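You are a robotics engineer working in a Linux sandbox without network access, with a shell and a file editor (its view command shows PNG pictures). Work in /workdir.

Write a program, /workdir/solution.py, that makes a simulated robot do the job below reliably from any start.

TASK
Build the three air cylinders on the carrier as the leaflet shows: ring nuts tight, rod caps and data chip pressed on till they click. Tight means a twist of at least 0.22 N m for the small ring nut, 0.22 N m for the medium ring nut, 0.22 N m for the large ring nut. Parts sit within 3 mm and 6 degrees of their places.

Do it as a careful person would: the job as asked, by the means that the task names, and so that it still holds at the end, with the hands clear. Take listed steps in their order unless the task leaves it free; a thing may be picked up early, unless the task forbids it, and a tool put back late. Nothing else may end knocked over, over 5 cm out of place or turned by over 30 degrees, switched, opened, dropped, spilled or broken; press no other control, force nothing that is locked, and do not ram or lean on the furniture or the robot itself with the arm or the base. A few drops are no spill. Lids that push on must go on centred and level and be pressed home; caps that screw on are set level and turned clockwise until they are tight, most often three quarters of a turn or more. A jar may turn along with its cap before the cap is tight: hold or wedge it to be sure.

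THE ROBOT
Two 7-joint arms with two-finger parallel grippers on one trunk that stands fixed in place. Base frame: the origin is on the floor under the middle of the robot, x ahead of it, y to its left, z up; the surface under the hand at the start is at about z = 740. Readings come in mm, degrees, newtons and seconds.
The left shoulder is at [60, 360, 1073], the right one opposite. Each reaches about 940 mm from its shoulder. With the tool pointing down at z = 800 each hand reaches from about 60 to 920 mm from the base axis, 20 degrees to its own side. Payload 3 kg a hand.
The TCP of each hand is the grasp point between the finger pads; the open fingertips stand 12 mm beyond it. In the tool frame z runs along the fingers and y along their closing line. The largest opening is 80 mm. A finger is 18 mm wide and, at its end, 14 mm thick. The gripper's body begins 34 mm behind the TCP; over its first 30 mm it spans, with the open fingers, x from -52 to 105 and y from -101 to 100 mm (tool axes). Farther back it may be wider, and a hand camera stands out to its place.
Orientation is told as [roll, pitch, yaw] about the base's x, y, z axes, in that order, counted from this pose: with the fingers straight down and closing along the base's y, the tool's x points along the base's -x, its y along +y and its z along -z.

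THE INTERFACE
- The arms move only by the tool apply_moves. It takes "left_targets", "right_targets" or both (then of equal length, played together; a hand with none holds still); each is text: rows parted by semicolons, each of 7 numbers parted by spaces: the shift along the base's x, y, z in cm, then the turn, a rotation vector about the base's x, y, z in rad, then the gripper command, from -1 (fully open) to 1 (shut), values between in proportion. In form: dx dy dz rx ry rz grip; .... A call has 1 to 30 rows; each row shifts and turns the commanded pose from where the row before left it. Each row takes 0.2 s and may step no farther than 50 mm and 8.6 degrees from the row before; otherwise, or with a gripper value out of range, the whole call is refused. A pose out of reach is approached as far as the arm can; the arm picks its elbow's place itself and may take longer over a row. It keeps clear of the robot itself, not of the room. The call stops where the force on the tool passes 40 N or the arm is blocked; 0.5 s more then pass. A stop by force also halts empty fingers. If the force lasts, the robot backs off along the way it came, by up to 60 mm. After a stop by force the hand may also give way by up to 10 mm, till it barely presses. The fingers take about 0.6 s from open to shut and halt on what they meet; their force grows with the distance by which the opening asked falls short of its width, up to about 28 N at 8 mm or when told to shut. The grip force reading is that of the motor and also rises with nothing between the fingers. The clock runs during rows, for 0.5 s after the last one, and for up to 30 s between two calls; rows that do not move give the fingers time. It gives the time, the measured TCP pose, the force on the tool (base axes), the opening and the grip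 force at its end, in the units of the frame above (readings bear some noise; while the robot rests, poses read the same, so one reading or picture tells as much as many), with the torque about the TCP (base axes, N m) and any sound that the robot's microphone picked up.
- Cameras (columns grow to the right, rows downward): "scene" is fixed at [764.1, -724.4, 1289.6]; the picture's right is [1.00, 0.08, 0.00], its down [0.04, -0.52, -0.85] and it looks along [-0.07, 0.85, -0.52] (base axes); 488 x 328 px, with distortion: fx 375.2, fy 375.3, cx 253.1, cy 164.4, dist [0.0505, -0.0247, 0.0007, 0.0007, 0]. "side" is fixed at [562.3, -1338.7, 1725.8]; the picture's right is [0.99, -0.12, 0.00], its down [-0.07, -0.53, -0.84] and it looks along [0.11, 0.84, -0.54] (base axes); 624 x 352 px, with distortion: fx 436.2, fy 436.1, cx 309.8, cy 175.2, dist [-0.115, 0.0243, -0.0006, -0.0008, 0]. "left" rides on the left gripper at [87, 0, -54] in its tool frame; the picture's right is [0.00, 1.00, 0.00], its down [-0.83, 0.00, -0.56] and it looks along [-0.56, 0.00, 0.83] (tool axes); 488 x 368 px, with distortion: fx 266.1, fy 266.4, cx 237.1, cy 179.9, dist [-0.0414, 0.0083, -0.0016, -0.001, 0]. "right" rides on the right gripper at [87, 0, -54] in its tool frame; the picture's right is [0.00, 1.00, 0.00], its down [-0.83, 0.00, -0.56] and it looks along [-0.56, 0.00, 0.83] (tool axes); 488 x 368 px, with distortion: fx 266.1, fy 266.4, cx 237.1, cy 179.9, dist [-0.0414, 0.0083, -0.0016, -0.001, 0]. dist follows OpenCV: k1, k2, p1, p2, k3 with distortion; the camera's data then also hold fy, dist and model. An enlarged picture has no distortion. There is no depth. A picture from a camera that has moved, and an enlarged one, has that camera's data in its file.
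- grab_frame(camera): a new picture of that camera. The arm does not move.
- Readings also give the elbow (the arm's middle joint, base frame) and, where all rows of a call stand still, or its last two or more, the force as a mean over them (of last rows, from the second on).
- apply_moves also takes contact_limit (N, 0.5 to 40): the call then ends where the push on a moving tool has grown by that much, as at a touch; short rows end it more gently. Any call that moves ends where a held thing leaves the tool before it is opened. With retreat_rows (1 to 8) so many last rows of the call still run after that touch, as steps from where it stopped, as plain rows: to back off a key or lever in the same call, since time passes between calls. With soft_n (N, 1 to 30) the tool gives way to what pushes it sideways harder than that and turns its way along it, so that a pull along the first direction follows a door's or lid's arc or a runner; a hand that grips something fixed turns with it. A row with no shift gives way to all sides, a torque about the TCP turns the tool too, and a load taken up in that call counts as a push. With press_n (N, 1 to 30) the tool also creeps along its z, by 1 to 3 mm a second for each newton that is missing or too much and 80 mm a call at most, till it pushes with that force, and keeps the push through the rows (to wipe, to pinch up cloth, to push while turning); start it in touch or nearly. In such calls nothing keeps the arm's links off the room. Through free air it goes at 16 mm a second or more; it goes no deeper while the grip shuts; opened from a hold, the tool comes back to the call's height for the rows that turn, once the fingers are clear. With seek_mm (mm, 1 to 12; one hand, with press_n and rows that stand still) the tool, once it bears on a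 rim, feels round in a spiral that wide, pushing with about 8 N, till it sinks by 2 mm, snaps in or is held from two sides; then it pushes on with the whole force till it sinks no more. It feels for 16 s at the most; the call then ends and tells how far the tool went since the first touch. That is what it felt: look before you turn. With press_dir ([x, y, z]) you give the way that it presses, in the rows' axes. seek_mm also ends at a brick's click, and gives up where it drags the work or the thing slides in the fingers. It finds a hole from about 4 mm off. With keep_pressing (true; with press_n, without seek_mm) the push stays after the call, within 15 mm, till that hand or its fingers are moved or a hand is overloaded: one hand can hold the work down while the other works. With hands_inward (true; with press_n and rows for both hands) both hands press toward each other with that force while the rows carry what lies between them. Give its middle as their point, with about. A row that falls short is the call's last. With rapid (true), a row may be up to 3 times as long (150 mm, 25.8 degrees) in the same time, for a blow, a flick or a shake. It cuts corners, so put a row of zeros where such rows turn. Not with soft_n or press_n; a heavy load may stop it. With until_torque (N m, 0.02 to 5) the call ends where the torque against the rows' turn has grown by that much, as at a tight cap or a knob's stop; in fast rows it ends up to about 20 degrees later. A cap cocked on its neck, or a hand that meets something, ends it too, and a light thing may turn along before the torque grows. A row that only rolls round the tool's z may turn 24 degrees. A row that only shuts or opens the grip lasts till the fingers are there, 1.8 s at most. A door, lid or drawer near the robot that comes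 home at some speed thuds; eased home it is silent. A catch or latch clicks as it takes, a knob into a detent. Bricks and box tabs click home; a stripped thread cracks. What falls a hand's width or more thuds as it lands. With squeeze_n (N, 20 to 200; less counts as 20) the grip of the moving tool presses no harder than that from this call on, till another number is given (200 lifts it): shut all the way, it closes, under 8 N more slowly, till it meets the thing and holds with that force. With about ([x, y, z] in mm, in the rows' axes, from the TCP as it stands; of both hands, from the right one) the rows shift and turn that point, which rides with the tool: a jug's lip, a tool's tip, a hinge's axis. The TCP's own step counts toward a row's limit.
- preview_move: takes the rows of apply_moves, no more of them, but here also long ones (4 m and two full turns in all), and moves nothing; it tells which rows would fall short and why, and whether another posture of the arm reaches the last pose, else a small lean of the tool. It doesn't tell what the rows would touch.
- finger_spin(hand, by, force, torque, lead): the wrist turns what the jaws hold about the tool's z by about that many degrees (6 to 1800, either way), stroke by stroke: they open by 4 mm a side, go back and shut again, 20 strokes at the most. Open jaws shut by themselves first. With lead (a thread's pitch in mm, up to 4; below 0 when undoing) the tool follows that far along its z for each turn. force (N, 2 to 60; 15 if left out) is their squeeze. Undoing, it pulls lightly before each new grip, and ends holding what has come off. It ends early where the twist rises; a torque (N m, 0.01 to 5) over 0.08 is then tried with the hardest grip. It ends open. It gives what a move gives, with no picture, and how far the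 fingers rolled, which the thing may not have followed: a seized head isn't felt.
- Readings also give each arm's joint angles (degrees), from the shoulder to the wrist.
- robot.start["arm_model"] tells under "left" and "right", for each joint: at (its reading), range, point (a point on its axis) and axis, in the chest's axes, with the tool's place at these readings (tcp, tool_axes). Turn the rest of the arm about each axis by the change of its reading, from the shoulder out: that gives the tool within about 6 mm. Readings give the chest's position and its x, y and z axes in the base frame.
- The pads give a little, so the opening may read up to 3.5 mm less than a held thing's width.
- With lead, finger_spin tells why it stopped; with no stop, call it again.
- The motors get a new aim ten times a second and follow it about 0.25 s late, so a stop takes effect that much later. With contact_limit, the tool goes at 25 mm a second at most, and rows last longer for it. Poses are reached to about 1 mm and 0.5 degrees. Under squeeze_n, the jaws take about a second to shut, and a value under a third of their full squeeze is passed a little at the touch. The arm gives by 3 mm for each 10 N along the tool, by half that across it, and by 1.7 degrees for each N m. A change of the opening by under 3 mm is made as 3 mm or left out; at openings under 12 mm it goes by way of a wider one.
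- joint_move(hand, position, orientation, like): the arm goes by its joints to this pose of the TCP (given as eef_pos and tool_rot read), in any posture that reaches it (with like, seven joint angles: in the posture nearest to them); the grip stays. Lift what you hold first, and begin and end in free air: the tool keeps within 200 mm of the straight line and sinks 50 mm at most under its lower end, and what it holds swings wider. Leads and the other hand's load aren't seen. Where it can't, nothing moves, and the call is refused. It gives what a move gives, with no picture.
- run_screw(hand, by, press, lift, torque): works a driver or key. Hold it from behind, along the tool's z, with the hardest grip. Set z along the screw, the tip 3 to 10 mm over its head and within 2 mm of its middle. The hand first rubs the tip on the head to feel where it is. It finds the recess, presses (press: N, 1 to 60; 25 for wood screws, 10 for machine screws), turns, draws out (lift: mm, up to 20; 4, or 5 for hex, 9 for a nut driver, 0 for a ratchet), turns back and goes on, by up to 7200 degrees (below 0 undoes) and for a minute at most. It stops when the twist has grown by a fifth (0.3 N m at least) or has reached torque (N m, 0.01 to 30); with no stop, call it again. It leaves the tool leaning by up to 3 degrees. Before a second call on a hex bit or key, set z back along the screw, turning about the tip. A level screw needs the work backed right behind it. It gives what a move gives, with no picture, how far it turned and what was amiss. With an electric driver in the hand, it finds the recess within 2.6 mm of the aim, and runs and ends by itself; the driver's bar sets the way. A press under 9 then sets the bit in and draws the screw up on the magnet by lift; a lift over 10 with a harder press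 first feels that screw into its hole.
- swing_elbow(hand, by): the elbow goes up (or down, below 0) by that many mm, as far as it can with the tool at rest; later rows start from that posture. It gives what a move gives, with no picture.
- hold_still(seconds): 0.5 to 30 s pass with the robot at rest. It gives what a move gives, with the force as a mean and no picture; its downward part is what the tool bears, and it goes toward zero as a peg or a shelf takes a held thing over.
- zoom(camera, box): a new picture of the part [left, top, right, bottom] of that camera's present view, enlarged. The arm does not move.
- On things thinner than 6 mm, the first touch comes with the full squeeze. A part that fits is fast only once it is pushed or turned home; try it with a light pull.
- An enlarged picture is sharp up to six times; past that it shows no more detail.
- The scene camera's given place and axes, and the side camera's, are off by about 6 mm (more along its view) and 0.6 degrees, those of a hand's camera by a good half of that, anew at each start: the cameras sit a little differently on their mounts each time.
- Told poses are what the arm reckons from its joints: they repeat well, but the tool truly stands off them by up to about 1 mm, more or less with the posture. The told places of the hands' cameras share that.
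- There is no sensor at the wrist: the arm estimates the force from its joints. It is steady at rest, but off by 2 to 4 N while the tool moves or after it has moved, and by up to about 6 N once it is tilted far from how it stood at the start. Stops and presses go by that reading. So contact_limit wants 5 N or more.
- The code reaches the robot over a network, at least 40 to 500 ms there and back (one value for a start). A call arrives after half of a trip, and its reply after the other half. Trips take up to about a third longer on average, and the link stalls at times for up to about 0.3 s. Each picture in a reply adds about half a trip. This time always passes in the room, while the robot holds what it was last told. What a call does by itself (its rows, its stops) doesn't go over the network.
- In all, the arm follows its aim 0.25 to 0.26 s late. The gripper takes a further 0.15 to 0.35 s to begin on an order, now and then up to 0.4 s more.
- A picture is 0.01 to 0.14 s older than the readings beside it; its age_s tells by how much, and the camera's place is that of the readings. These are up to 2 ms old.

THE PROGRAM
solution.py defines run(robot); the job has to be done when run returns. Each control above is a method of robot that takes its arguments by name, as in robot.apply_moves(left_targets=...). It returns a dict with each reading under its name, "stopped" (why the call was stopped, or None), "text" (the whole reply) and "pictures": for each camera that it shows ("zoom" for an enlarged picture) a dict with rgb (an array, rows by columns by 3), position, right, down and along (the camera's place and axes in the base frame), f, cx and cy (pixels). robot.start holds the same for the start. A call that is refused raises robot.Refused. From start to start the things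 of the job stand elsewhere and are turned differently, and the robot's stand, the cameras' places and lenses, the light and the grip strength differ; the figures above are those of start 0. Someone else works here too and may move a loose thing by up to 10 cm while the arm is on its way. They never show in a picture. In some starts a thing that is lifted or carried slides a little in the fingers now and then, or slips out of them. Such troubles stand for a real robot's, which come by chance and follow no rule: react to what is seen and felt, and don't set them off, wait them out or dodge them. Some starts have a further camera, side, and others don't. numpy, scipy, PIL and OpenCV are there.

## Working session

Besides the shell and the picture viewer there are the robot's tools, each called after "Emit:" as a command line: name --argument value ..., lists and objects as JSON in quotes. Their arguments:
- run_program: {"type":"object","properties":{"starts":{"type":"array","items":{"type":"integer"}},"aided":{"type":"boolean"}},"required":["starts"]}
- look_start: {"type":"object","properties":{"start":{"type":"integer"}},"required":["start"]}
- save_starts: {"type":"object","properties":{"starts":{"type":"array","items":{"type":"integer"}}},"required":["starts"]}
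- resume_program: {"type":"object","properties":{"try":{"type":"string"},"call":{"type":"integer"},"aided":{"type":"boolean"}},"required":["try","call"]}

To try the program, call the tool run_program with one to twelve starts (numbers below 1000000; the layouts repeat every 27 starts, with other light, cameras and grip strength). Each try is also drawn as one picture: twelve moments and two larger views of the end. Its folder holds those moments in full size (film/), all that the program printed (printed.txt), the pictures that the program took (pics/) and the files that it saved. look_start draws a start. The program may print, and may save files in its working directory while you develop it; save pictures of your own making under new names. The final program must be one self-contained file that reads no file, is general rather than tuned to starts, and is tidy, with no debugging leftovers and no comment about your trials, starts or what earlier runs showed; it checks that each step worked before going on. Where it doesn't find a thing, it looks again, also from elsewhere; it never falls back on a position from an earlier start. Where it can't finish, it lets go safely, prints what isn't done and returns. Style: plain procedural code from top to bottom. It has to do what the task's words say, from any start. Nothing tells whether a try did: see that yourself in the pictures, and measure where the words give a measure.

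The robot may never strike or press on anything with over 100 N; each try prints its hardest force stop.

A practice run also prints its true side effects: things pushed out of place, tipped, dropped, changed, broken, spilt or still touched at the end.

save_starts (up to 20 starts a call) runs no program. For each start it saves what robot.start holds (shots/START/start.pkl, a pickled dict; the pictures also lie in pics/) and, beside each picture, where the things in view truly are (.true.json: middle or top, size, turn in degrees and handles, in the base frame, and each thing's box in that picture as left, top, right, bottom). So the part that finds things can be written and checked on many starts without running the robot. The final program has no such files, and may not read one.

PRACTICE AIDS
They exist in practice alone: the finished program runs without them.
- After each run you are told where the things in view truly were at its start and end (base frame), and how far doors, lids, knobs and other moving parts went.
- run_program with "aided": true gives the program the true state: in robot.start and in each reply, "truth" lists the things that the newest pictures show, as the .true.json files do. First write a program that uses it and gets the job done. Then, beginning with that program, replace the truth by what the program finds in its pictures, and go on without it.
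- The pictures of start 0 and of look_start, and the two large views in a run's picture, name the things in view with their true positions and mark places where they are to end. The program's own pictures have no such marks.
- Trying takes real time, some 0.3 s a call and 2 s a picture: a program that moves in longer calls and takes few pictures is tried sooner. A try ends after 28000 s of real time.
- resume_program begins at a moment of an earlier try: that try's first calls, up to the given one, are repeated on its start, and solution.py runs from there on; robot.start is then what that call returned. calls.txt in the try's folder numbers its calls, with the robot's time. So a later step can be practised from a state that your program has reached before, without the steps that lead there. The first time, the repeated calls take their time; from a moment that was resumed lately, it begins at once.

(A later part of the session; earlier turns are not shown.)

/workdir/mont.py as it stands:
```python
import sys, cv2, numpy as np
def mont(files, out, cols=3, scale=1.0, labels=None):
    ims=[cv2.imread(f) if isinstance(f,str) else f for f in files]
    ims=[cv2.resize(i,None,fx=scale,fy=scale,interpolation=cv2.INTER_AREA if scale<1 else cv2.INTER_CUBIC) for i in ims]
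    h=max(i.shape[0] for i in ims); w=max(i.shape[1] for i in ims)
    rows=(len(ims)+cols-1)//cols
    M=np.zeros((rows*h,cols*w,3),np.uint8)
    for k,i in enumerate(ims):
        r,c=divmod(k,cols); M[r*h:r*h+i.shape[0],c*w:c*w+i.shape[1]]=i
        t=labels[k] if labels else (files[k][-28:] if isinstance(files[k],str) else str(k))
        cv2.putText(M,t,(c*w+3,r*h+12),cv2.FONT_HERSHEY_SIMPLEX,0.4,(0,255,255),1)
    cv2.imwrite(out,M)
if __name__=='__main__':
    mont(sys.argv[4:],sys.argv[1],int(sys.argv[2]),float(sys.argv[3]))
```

```bash
cd /workdir; ls -R runs/003_start7 | head -60; cut -c1-600 runs/003_start7/printed.txt | tail -70; cat runs/003_start7/calls.txt
```

```text
runs/003_start7:
calls.txt
film
film.png
pics
printed.txt
solution.py
z_a.png
z_all.png
z_b.png
z_c.png
z_d.png
z_e.png
z_f.png
z_g.png

runs/003_start7/film:
00_0s.png
01_0s.png
02_0s.png
03_6s.png
04_6s.png
05_6s.png
06_6s.png
07_6s.png
08_6s.png
09_6s.png
10_6s.png
11_6s.png

runs/003_start7/pics:
000_left.json
000_left.png
000_right.json
000_right.png
000_scene.json
000_scene.png
000_side.json
000_side.png
001_zoom.json
001_zoom.png
002_zoom.json
002_zoom.png
003_zoom.json
003_zoom.png
004_zoom.json
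004_zoom.png
005_zoom.json
005_zoom.png
006_zoom.json
006_zoom.png
007_zoom.json
007_zoom.png
008_zoom.json
008_zoom.png
009_left.json
009_left.png
dict_keys(['stopped', 'text', 'time_s', 'left_eef_pos', 'left_tool_rot', 'left_wrist_force', 'left_moment', 'left_grip_width', 'left_finger_force', 'left_joint angles', 'left_elbow', 'right_eef_pos', 'right_tool_rot', 'right_wrist_force', 'right_moment', 'right_grip_width', 'right_finger_force', 'right_joint angles', 'right_elbow', 'chest position', 'chest axes', 'truth', 'pictures', 'arm_model'])
[{'name': 'small barrel', 'centre': [803.0, 373.0, 771.0], 'size': [35.0, 35.0, 62.0], 'yaw': -98.0, 'tilt': 0, 'foot_top_z': [740.0, 802.0]}, {'name': 'small piston', 'centre': [642.0, 23.0, 788.0], 'size': [24.0, 24.0, 96.0], 'yaw': -58.0, 'tilt': 0, 'foot_top_z': [740.0, 836.0]}, {'name': 'small spring', 'centre': [642.0, 428.0, 757.0], 'size': [19.0, 19.0, 34.0], 'yaw': -70.0, 'tilt': 0, 'foot_top_z': [740.0, 773.0]}, {'name': 'small guide bush', 'centre': [623.0, 374.0, 751.0], 'size': [32.0, 32.0, 22.0], 'yaw': -84.0, 'tilt': 0, 'foot_top_z': [740.0, 762.0]}, {'name': 'medium barrel', 'c
z_all {'position': array([  69.8,  795.7, 1195.9]), 'right': array([-0.6791, -0.734 ,  0.    ]), 'down': array([-0.2939,  0.2719, -0.9164]), 'along': array([ 0.6726, -0.6223, -0.4003]), 'f': 728.8, 'cx': 395.4, 'cy': 219.7, 'age_s': 0.081, 'rgb': (327, 488, 3)}
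1.64 times; it has an f, cx and cy of its own
z_a {'position': array([  69.8,  795.7, 1195.9]), 'right': array([-0.6791, -0.734 ,  0.    ]), 'down': array([-0.2939,  0.2719, -0.9164]), 'along': array([ 0.6726, -0.6223, -0.4003]), 'f': 1459.3, 'cx': 743.7, 'cy': 439.6, 'age_s': 0.052, 'rgb': (327, 488, 3)}
3.29 times; it has an f, cx and cy of its own
z_b {'position': array([  69.8,  795.7, 1195.9]), 'right': array([-0.6791, -0.734 ,  0.    ]), 'down': array([-0.2939,  0.2719, -0.9164]), 'along': array([ 0.6726, -0.6223, -0.4003]), 'f': 1458.1, 'cx': 450.8, 'cy': 440.1, 'age_s': 0.059, 'rgb': (327, 488, 3)}
3.29 times; it has an f, cx and cy of its own
z_c {'position': array([  69.8,  795.7, 1195.9]), 'right': array([-0.6791, -0.734 ,  0.    ]), 'down': array([-0.2939,  0.2719, -0.9164]), 'along': array([ 0.6726, -0.6223, -0.4003]), 'f': 1455.7, 'cx': 678.2, 'cy': 210.8, 'age_s': 0.106, 'rgb': (327, 488, 3)}
3.28 times; it has an f, cx and cy of its own
z_d {'position': array([  69.8,  795.7, 1195.9]), 'right': array([-0.6791, -0.734 ,  0.    ]), 'down': array([-0.2939,  0.2719, -0.9164]), 'along': array([ 0.6726, -0.6223, -0.4003]), 'f': 1454.5, 'cx': 385.0, 'cy': 243.5, 'age_s': 0.056, 'rgb': (327, 488, 3)}
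3.28 times; it has an f, cx and cy of its own
z_e {'position': array([  69.8,  795.7, 1195.9]), 'right': array([-0.6791, -0.734 ,  0.    ]), 'down': array([-0.2939,  0.2719, -0.9164]), 'along': array([ 0.6726, -0.6223, -0.4003]), 'f': 1667.1, 'cx': 274.4, 'cy': 124.0, 'age_s': 0.073, 'rgb': (327, 488, 3)}
3.76 times; it has an f, cx and cy of its own
z_f {'position': array([  69.8,  795.7, 1195.9]), 'right': array([-0.6791, -0.734 ,  0.    ]), 'down': array([-0.2939,  0.2719, -0.9164]), 'along': array([ 0.6726, -0.6223, -0.4003]), 'f': 1618.3, 'cx': 563.7, 'cy': 15.9, 'age_s': 0.11, 'rgb': (327, 488, 3)}
3.65 times; it has an f, cx and cy of its own
z_g {'position': array([  69.8,  795.7, 1195.9]), 'right': array([-0.6791, -0.734 ,  0.    ]), 'down': array([-0.2939,  0.2719, -0.9164]), 'along': array([ 0.6726, -0.6223, -0.4003]), 'f': 1677.8, 'cx': -101.6, 'cy': 218.0, 'age_s': 0.06, 'rgb': (327, 488, 3)}
3.78 times; it has an f, cx and cy of its own
taken dict_keys(['stopped', 'text', 'taken', 'truth', 'pictures'])
time_s: 5.9
left_eef_pos: [631.5, 202.3, 1094.8]
left_tool_rot: [0.0, 0.0, 0.0]
left_wrist_force: [0.2, 0.1, 0.6]
left_moment: [0.06, 0.15, 0.01]
left_grip_width: 80.1
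left_finger_force: 0.0
left_joint angles: [10.8, 6.8, 4.8, 106.3, -0.6, 66.9, 15.9]
left_elbow: [176.0, 331.1, 1377.1]
right_eef_pos: [584.6, -314.3, 992.9]
right_tool_rot: [0.0, 0.0, 0.0]
right_wrist_force: [-0.1, -0.1, 0.1]
right_moment: [0.01, 0.0, 0.01]
right_grip_width: 80.1
right_finger_force: 0.2
right_joint angles: [5.2, 1.9, -0.2, 128.6, 0.0, 49.6, 5.0]
right_elbow: [152.1, -351.9, 1386.1]
left joints allow a turn about the tool's z of: [220.0, -100.0]
chest position: [-0.0, 0.1, 1073.0]
chest axes: [[1.0, 0.0, 0.0], [0.0, 1.0, 0.0], [0.0, 0.0, 1.0]] dict_keys(['stopped', 'text', 'time_s', 'left_eef_pos', 'left_tool_rot', 'left_wrist_force', 'left_moment', 'left_grip_width', 'left_finger_force', 'left_joint angles', 'left_elbow', 'right_eef_pos', 'right_tool_rot', 'right_wrist_force', 'right_moment', 'right_grip_width', 'right_finger_force', 'right_joint angles', 'right_elbow', "left joints allow a turn about the tool's z of", 'chest position', 'chest axes', 'truth', 'pictures']) dict_keys([])
[{'name': 'small barrel', 'centre': [803.0, 373.0, 771.0], 'size': [35.0, 35.0, 62.0], 'yaw': -98.0, 'tilt': 0, 'foot_top_z': [740.0, 802.0]}, {'name': 'small piston', 'centre': [642.0, 23.0, 788.0], 'size': [24.0, 24.0, 96.0], 'yaw': -58.0, 'tilt': 0, 'foot_top_z': [740.0, 836.0]}, {'name': 'small spring', 'centre': [642.0, 428.0, 757.0], 'size': [19.0, 19.0, 34.0], 'yaw': -70.0, 'tilt': 0, 'foot_top_z': [740.0, 773.0]}, {'name': 'small guide bush', 'centre': [623.0, 374.0, 751.0], 'size': [32.0, 32.0, 22.0], 'yaw': -84.0, 'tilt': 0, 'foot_top_z': [740.0, 762.0]}, {'name': 'medium barrel', 'c
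1 0.2 s zoom
2 0.8 s zoom
3 1.3 s zoom
4 1.9 s zoom
5 2.5 s zoom
6 3.0 s zoom
7 3.6 s zoom
8 4.1 s zoom
9 4.7 s grab_frame
10 5.9 s apply_moves
```

```bash
cd /workdir/runs/003_start7; python3 ../../mont.py /workdir/tmp/m.png 2 1.6 z_a.png z_b.png z_c.png z_d.png z_e.png z_f.png z_g.png z_all.png
```

```text
(no output)
```

View /workdir/tmp/m.png

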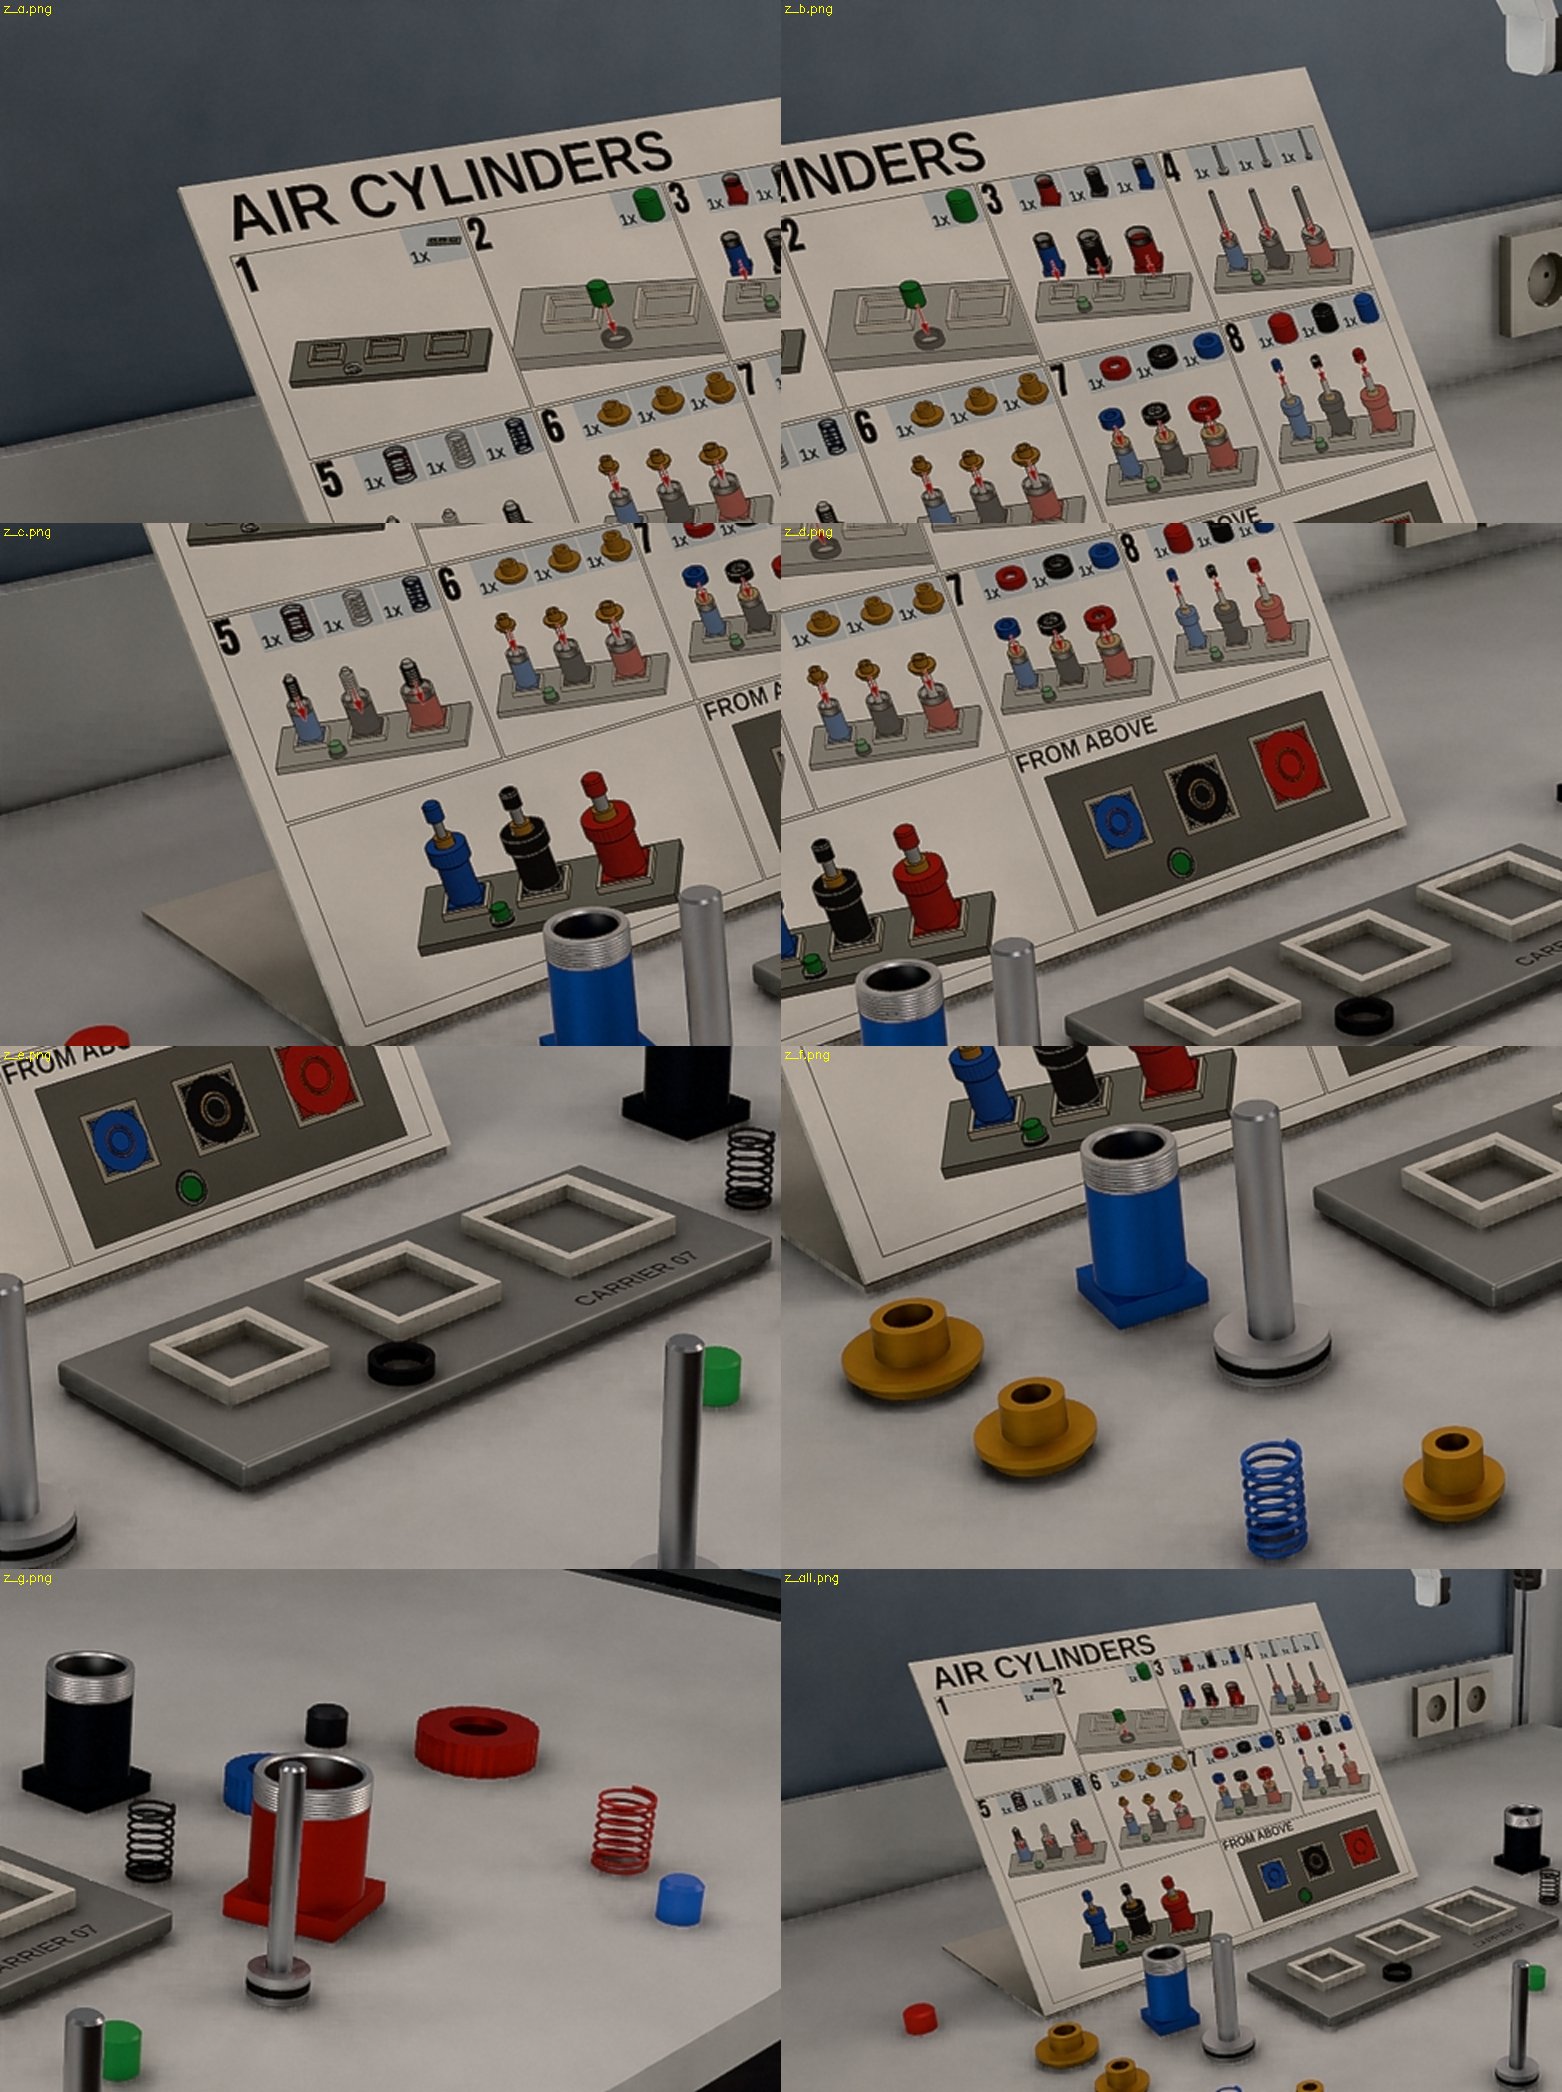

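View /workdir/runs/003_start7/film.png

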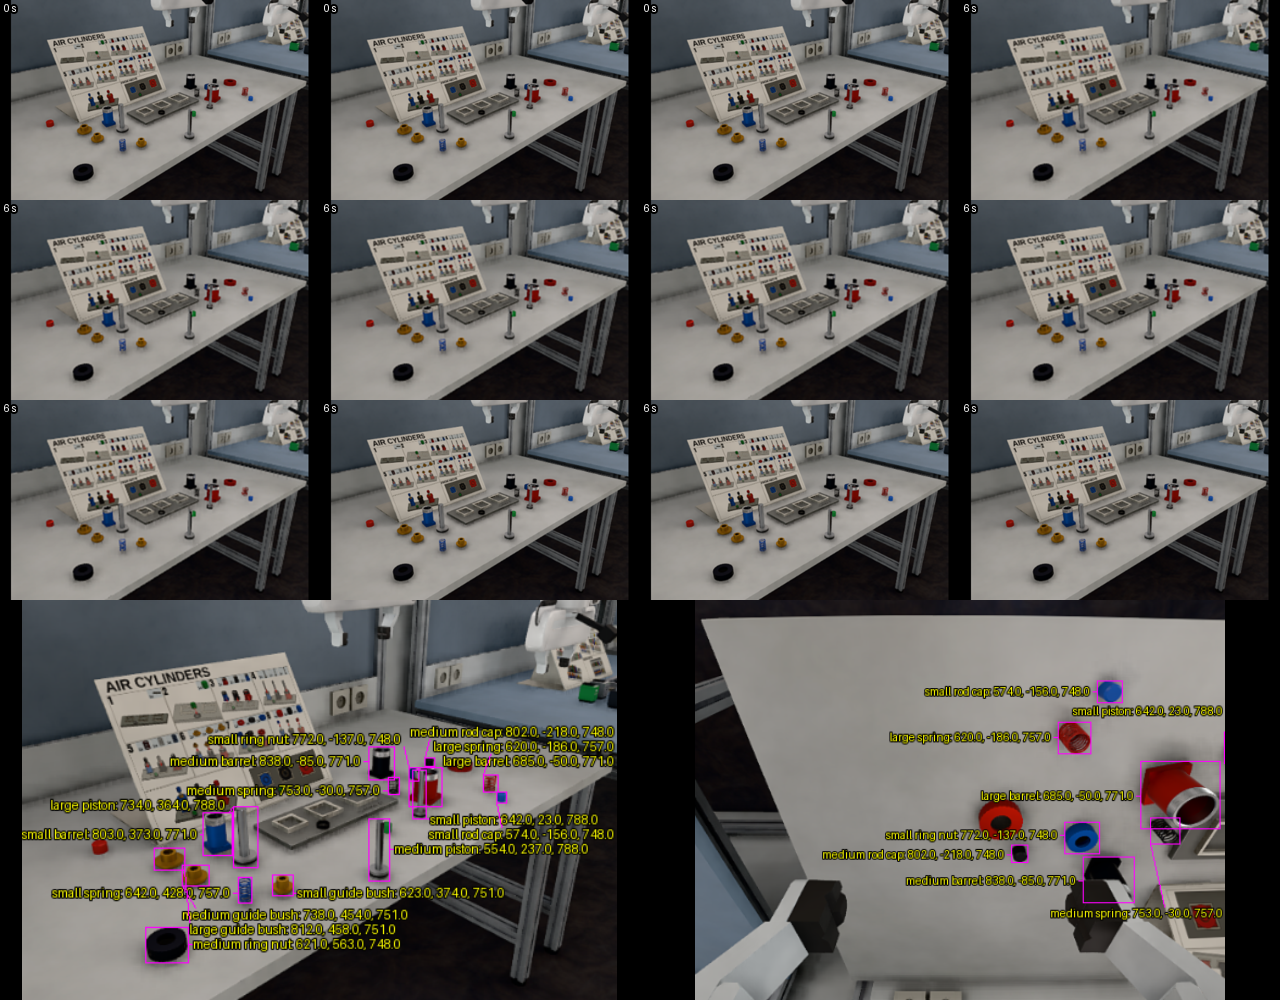

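```bash
cd /workdir; cat > tr.py <<'E'
import json,glob,pickle,numpy as np
def truth(i):
    d={}
    for f in glob.glob(f'/workdir/shots/{i}/pics/*.true.json'):
        for t in json.load(open(f))['things']: d[t['name']]=t
    return d
E
python3 -c "
from tr import *
T=[truth(i) for i in range(29)]
for n in T[0]:
    P=np.array([t[n]['centre'] for t in T]); Y=np.array([t[n]['yaw'] for t in T])
    dl=np.hypot(P[:,0]-60,P[:,1]-360); dr=np.hypot(P[:,0]-60,P[:,1]+360)
    print(f'{n:18s}',P.min(0),P.max(0),'yaw',Y.min(),Y.max(),'L',dl.min().round(),dl.max().round(),'R',dr.min().round(),dr.max().round(),'best',np.minimum(dl,dr).max().round(), {tuple(t[n]['size']) for t in T})
for n in T[0]: print(n,T[0][n]['centre'],T[27][n]['centre'],T[1][n]['centre'],T[28][n]['centre'])
for i,t in enumerate(T[:27]):
    N=list(t); P=np.array([t[n]['centre'][:2] for n in N]); S=np.array([t[n]['size'][0]/2 for n in N])
    D=np.linalg.norm(P[:,None]-P[None],axis=2)-S[:,None]-S[None]+np.eye(16)*1e3
    a,b=np.unravel_index(D.argmin(),D.shape); print(i,N[a],N[b],D.min().round())
"
python3 mont.py tmp/m.png 4 0.9 $(for i in 12 13 14 15 16 17 18 19 20 21 22 23 24 25 26 27; do echo shots/$i/pics/000_left.png; done)
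```

```text
small barrel       [690. 270. 771.] [921. 388. 771.] yaw -124.0 -62.0 L 630.0 861.0 R 950.0 1126.0 best 861.0 {(35.0, 35.0, 62.0)}
small piston       [ 539. -130.  788.] [739.  60. 788.] yaw -122.0 -53.0 L 601.0 787.0 R 564.0 752.0 best 752.0 {(24.0, 24.0, 96.0)}
small spring       [619. 416. 757.] [847. 587. 757.] yaw -121.0 -54.0 L 566.0 795.0 R 980.0 1196.0 best 795.0 {(19.0, 19.0, 34.0)}
small guide bush   [545. 359. 751.] [759. 526. 751.] yaw -125.0 -57.0 L 485.0 718.0 R 867.0 1129.0 best 718.0 {(32.0, 32.0, 22.0)}
medium barrel      [696. -91. 771.] [898.  63. 771.] yaw -136.0 -75.0 L 759.0 899.0 R 705.0 939.0 best 899.0 {(42.0, 42.0, 62.0)}
medium piston      [554. 237. 788.] [717. 393. 788.] yaw -126.0 -56.0 L 495.0 658.0 R 775.0 956.0 best 658.0 {(31.0, 31.0, 96.0)}
medium spring      [ 582. -193.  757.] [839. -24. 757.] yaw -125.0 -61.0 L 648.0 929.0 R 580.0 825.0 best 825.0 {(21.0, 21.0, 34.0)}
medium guide bush  [635. 365. 751.] [844. 483. 751.] yaw -127.0 -58.0 L 575.0 784.0 R 926.0 1116.0 best 784.0 {(39.0, 39.0, 22.0)}
large barrel       [583. -95. 771.] [740.  67. 771.] yaw -109.0 -46.0 L 632.0 810.0 R 638.0 744.0 best 744.0 {(50.0, 50.0, 62.0)}
large piston       [582. 287. 788.] [752. 387. 788.] yaw -128.0 -56.0 L 525.0 692.0 R 844.0 998.0 best 692.0 {(39.0, 39.0, 96.0)}
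large spring       [ 546. -195.  757.] [670. -19. 757.] yaw -127.0 -55.0 L 669.0 793.0 R 534.0 699.0 best 699.0 {(25.0, 25.0, 34.0)}
large guide bush   [727. 320. 751.] [923. 476. 751.] yaw -127.0 -54.0 L 667.0 867.0 R 994.0 1177.0 best 867.0 {(47.0, 47.0, 22.0)}
small ring nut     [ 772. -184.  748.] [905. -47. 748.] yaw -123.0 -54.0 L 853.0 988.0 R 746.0 876.0 best 876.0 {(42.0, 42.0, 16.0)}
small rod cap      [ 543. -292.  748.] [726. -96. 748.] yaw -126.0 -54.0 L 704.0 931.0 R 497.0 698.0 best 698.0 {(18.0, 18.0, 17.0)}
medium ring nut    [559. 452. 748.] [740. 608. 748.] yaw -129.0 -51.0 L 527.0 719.0 R 973.0 1177.0 best 719.0 {(49.0, 49.0, 16.0)}
medium rod cap     [ 695. -275.  748.] [ 894. -109.  748.] yaw -122.0 -54.0 L 829.0 1032.0 R 662.0 846.0 best 846.0 {(20.0, 20.0, 17.0)}
small barrel [730.0, 349.0, 771.0] [730.0, 349.0, 771.0] [797.0, 371.0, 771.0] [797.0, 371.0, 771.0]
small piston [665.0, -43.0, 788.0] [665.0, -43.0, 788.0] [610.0, -71.0, 788.0] [610.0, -71.0, 788.0]
small spring [735.0, 577.0, 757.0] [735.0, 577.0, 757.0] [700.0, 429.0, 757.0] [700.0, 429.0, 757.0]
small guide bush [759.0, 526.0, 751.0] [759.0, 526.0, 751.0] [600.0, 457.0, 751.0] [600.0, 457.0, 751.0]
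medium barrel [810.0, -78.0, 771.0] [810.0, -78.0, 771.0] [771.0, -36.0, 771.0] [771.0, -36.0, 771.0]
medium piston [574.0, 393.0, 788.0] [574.0, 393.0, 788.0] [554.0, 277.0, 788.0] [554.0, 277.0, 788.0]
medium spring [611.0, -137.0, 757.0] [611.0, -137.0, 757.0] [654.0, -66.0, 757.0] [654.0, -66.0, 757.0]
medium guide bush [844.0, 375.0, 751.0] [844.0, 375.0, 751.0] [635.0, 366.0, 751.0] [635.0, 366.0, 751.0]
large barrel [730.0, -55.0, 771.0] [730.0, -55.0, 771.0] [632.0, 37.0, 771.0] [632.0, 37.0, 771.0]
large piston [615.0, 301.0, 788.0] [615.0, 301.0, 788.0] [721.0, 372.0, 788.0] [721.0, 372.0, 788.0]
large spring [574.0, -81.0, 757.0] [574.0, -81.0, 757.0] [601.0, -178.0, 757.0] [601.0, -178.0, 757.0]
large guide bush [828.0, 451.0, 751.0] [828.0, 451.0, 751.0] [830.0, 440.0, 751.0] [830.0, 440.0, 751.0]
small ring nut [796.0, -169.0, 748.0] [796.0, -169.0, 748.0] [858.0, -120.0, 748.0] [858.0, -120.0, 748.0]
small rod cap [683.0, -194.0, 748.0] [683.0, -194.0, 748.0] [553.0, -143.0, 748.0] [553.0, -143.0, 748.0]
medium ring nut [659.0, 550.0, 748.0] [659.0, 550.0, 748.0] [602.0, 551.0, 748.0] [602.0, 551.0, 748.0]
medium rod cap [790.0, -250.0, 748.0] [790.0, -250.0, 748.0] [813.0, -203.0, 748.0] [813.0, -203.0, 748.0]
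0 small piston large barrel 29.0
1 small piston medium spring 22.0
2 medium barrel large barrel 29.0
3 medium barrel small ring nut 25.0
4 medium piston large piston 33.0
5 medium spring medium rod cap 27.0
6 large spring small rod cap 26.0
7 medium guide bush large guide bush 31.0
8 small barrel large piston 24.0
9 small rod cap medium rod cap 22.0
10 small barrel large piston 22.0
11 small guide bush medium piston 32.0
12 small spring medium ring nut 26.0
13 small piston medium barrel 25.0
14 small barrel large piston 26.0
15 large spring small rod cap 35.0
16 small piston large spring 30.0
17 large barrel large spring 40.0
18 medium spring small ring nut 26.0
19 medium guide bush large guide bush 29.0
20 small spring medium guide bush 26.0
21 small piston medium spring 25.0
22 large barrel large spring 19.0
23 small barrel large piston 29.0
24 small spring medium ring nut 28.0
25 medium guide bush large guide bush 27.0
26 medium barrel small ring nut 44.0
```

View /workdir/tmp/m.png

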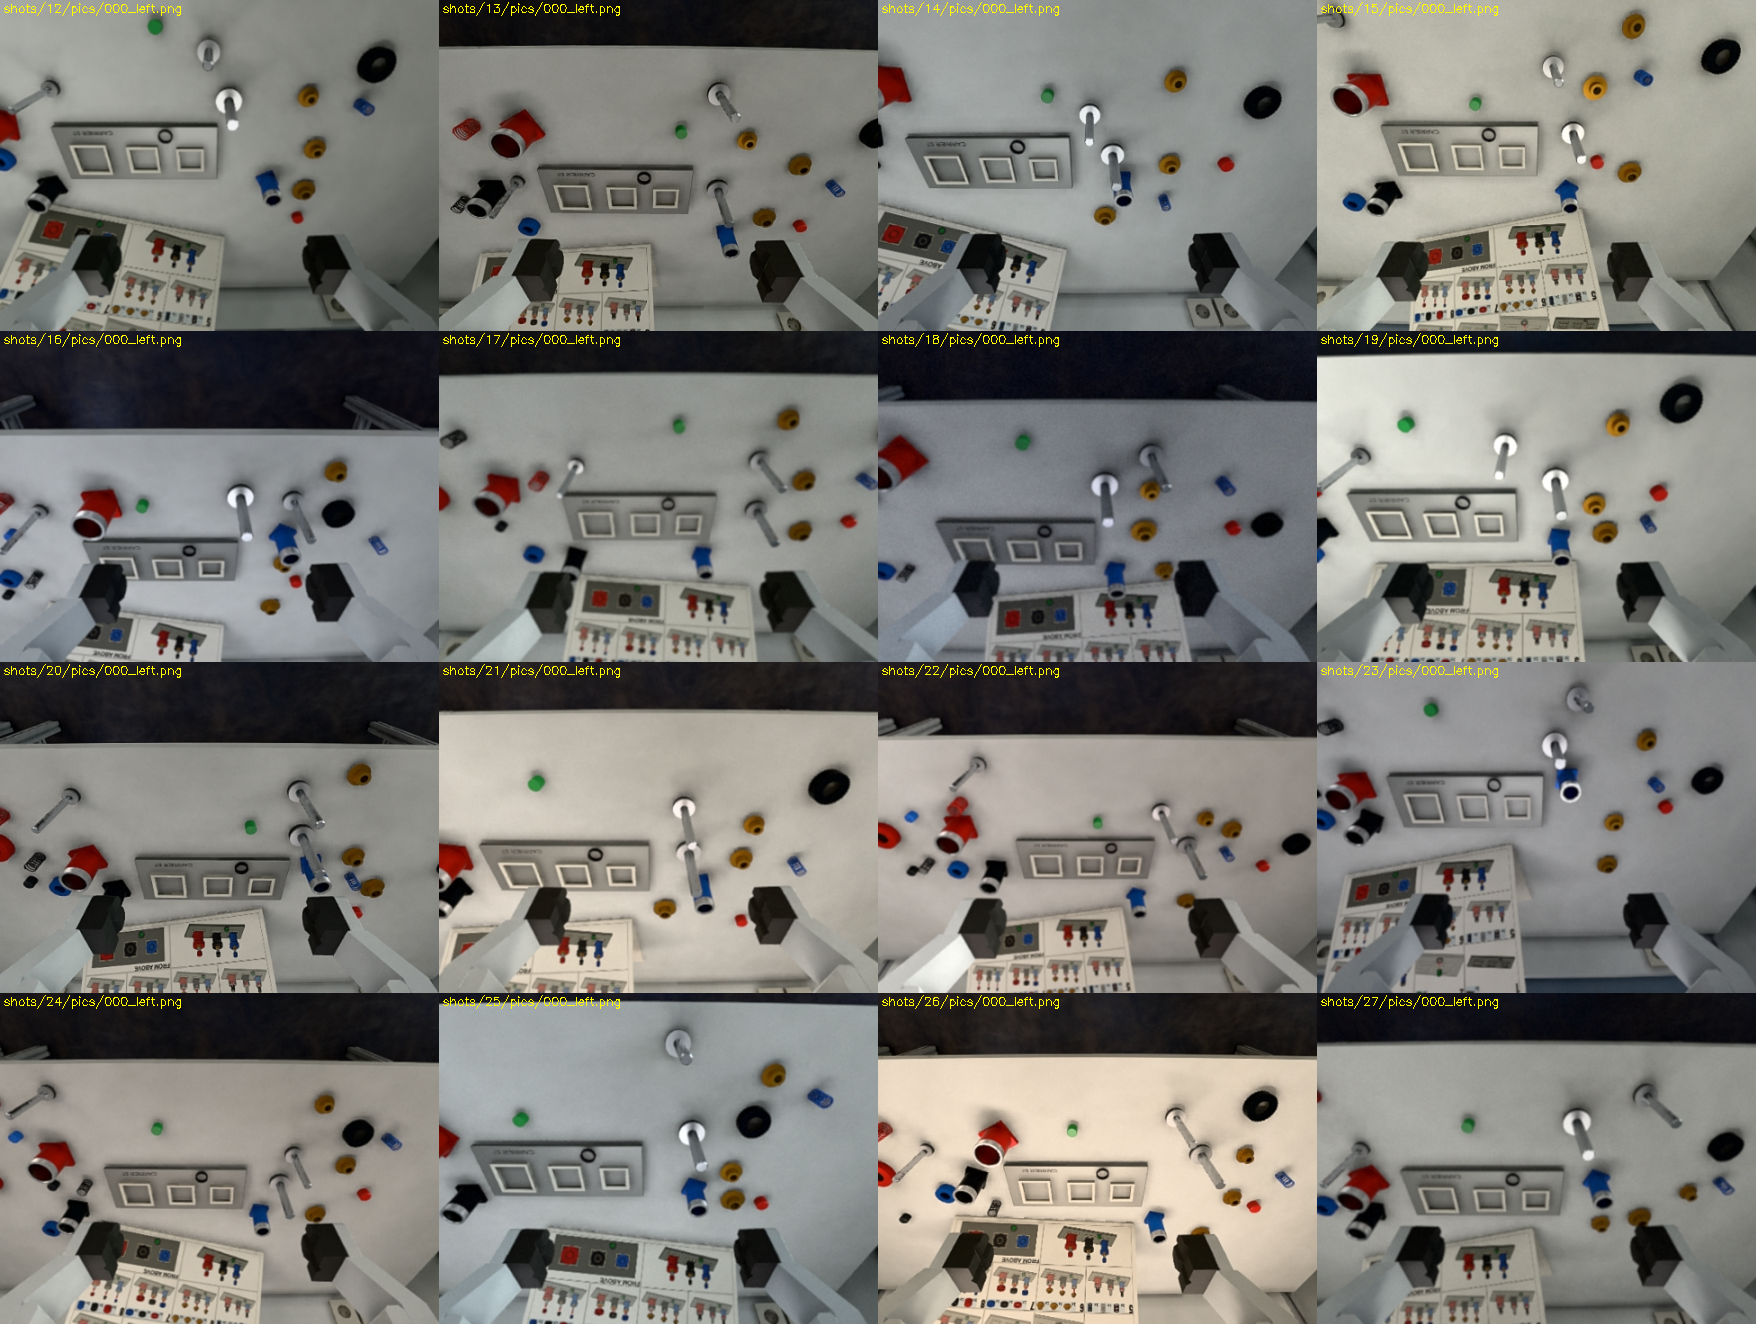

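```bash
cd /workdir; cat > geo.py <<'E'
import numpy as np, cv2, json, pickle
def proj(p,P):
    P=np.asarray(P,float)-np.array(p['position'])
    x=P@np.array(p['right']); y=P@np.array(p['down']); z=P@np.array(p['along'])
    x=x/z; y=y/z
    if 'dist' in p:
        k1,k2,p1,p2,k3=p['dist']; r=x*x+y*y; g=1+k1*r+k2*r*r+k3*r**3
        x,y=x*g+2*p1*x*y+p2*(r+2*x*x), y*g+p1*(r+2*y*y)+2*p2*x*y
    return np.stack([p['cx']+p['f']*x,p['cy']+p.get('fy',p['f'])*y],-1)
def ortho(p,z,x0,x1,y0,y1,s=1.0):
    X,Y=np.meshgrid(np.arange(x0,x1,1/s),np.arange(y0,y1,1/s),indexing='ij')
    uv=proj(p,np.stack([X,Y,np.full_like(X,z)],-1)).astype(np.float32)
    return cv2.remap(p['rgb'],uv[...,0],uv[...,1],cv2.INTER_LINEAR)
def load(f):
    p=json.load(open(f[:-4]+'.json')); p['rgb']=cv2.imread(f)[:,:,::-1].copy()
    for k in ('position','right','down','along'): p[k]=np.array(p[k],float)
    return p
E
python3 -c "
from tr import *
from geo import *
from mont import mont
ims=[]
for i in range(27):
    t=truth(i)
    o=[]
    for n in t:
        P=t[n]['centre']; dl=np.hypot(P[0]-60,P[1]-360); dr=np.hypot(P[0]-60,P[1]+360)
        if min(dl,dr)>795: o.append((n,P[:2],int(dl),int(dr)))
    print(i,o)
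    p=load(f'shots/{i}/pics/000_left.png')
    im=ortho(p,752,450,1050,-100,500,0.5)[:,:,::-1].copy()
    for x in range(500,1050,100): cv2.line(im,(0,(x-450)//2),(8,(x-450)//2),(0,0,255)); cv2.line(im,(0,(x-450)//2),(300,(x-450)//2),(0,0,255),1) if x in(700,800) else None
    cv2.ellipse(im,((360+100)//2,(60-450)//2),(403,403),0,0,360,(255,0,0))
    cv2.ellipse(im,((-360+100)//2,(60-450)//2),(403,403),0,0,360,(0,160,0))
    ims.append(im)
mont(ims,'tmp/m.png',6,1)
"
```

```text
0 [('medium barrel', [810.0, -78.0], 868, 801)]
1 [('small ring nut', [858.0, -120.0], 931, 833)]
2 [('medium barrel', [815.0, -77.0], 872, 806), ('large guide bush', [911.0, 370.0], 851, 1121)]
3 [('small barrel', [893.0, 348.0], 833, 1093), ('medium barrel', [803.0, -49.0], 848, 805), ('large guide bush', [860.0, 427.0], 802, 1122)]
4 [('small barrel', [921.0, 365.0], 861, 1125)]
5 [('small ring nut', [878.0, -47.0], 913, 875)]
6 [('medium barrel', [821.0, -37.0], 858, 826), ('small ring nut', [861.0, -104.0], 925, 840), ('medium rod cap', [894.0, -219.0], 1015, 845)]
7 [('medium barrel', [838.0, -85.0], 896, 825)]
8 [('medium barrel', [826.0, -82.0], 884, 814), ('medium rod cap', [876.0, -239.0], 1012, 824)]
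9 [('small barrel', [855.0, 377.0], 795, 1084), ('small ring nut', [886.0, -146.0], 968, 853)]
10 [('medium barrel', [804.0, -62.0], 855, 801), ('small ring nut', [905.0, -140.0], 981, 873)]
11 [('medium barrel', [898.0, 63.0], 889, 938), ('large guide bush', [881.0, 408.0], 822, 1124), ('medium rod cap', [885.0, -260.0], 1032, 831)]
12 [('medium barrel', [838.0, -38.0], 873, 842)]
13 [('small barrel', [875.0, 377.0], 815, 1098), ('small ring nut', [863.0, -49.0], 901, 861)]
14 [('large guide bush', [895.0, 354.0], 835, 1098)]
15 [('medium barrel', [860.0, -27.0], 888, 866), ('small ring nut', [892.0, -114.0], 957, 867)]
16 [('medium barrel', [863.0, -14.0], 885, 874), ('large guide bush', [919.0, 378.0], 859, 1132), ('medium rod cap', [876.0, -213.0], 997, 829)]
17 [('small barrel', [863.0, 280.0], 806, 1026), ('medium barrel', [869.0, 5.0], 883, 887), ('small ring nut', [863.0, -87.0], 919, 848)]
18 [('medium barrel', [889.0, 12.0], 899, 908), ('medium spring', [839.0, -98.0], 903, 821), ('small ring nut', [844.0, -155.0], 938, 810)]
19 [('small ring nut', [853.0, -130.0], 932, 825)]
20 [('medium barrel', [792.0, -43.0], 835, 797)]
21 [('medium barrel', [814.0, -82.0], 874, 803), ('large guide bush', [873.0, 320.0], 813, 1059), ('medium rod cap', [878.0, -198.0], 990, 833)]
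22 [('small barrel', [875.0, 270.0], 819, 1030), ('large guide bush', [898.0, 398.0], 838, 1129)]
23 [('medium barrel', [803.0, -57.0], 852, 802), ('large guide bush', [923.0, 441.0], 866, 1177)]
24 [('medium barrel', [825.0, -80.0], 882, 814), ('small ring nut', [895.0, -168.0], 987, 856)]
25 [('medium barrel', [816.0, -37.0], 853, 822), ('small ring nut', [865.0, -172.0], 964, 826)]
26 [('small barrel', [859.0, 324.0], 799, 1051), ('medium spring', [816.0, -30.0], 850, 824), ('large guide bush', [917.0, 446.0], 861, 1176), ('medium rod cap', [864.0, -260.0], 1015, 810)]
```

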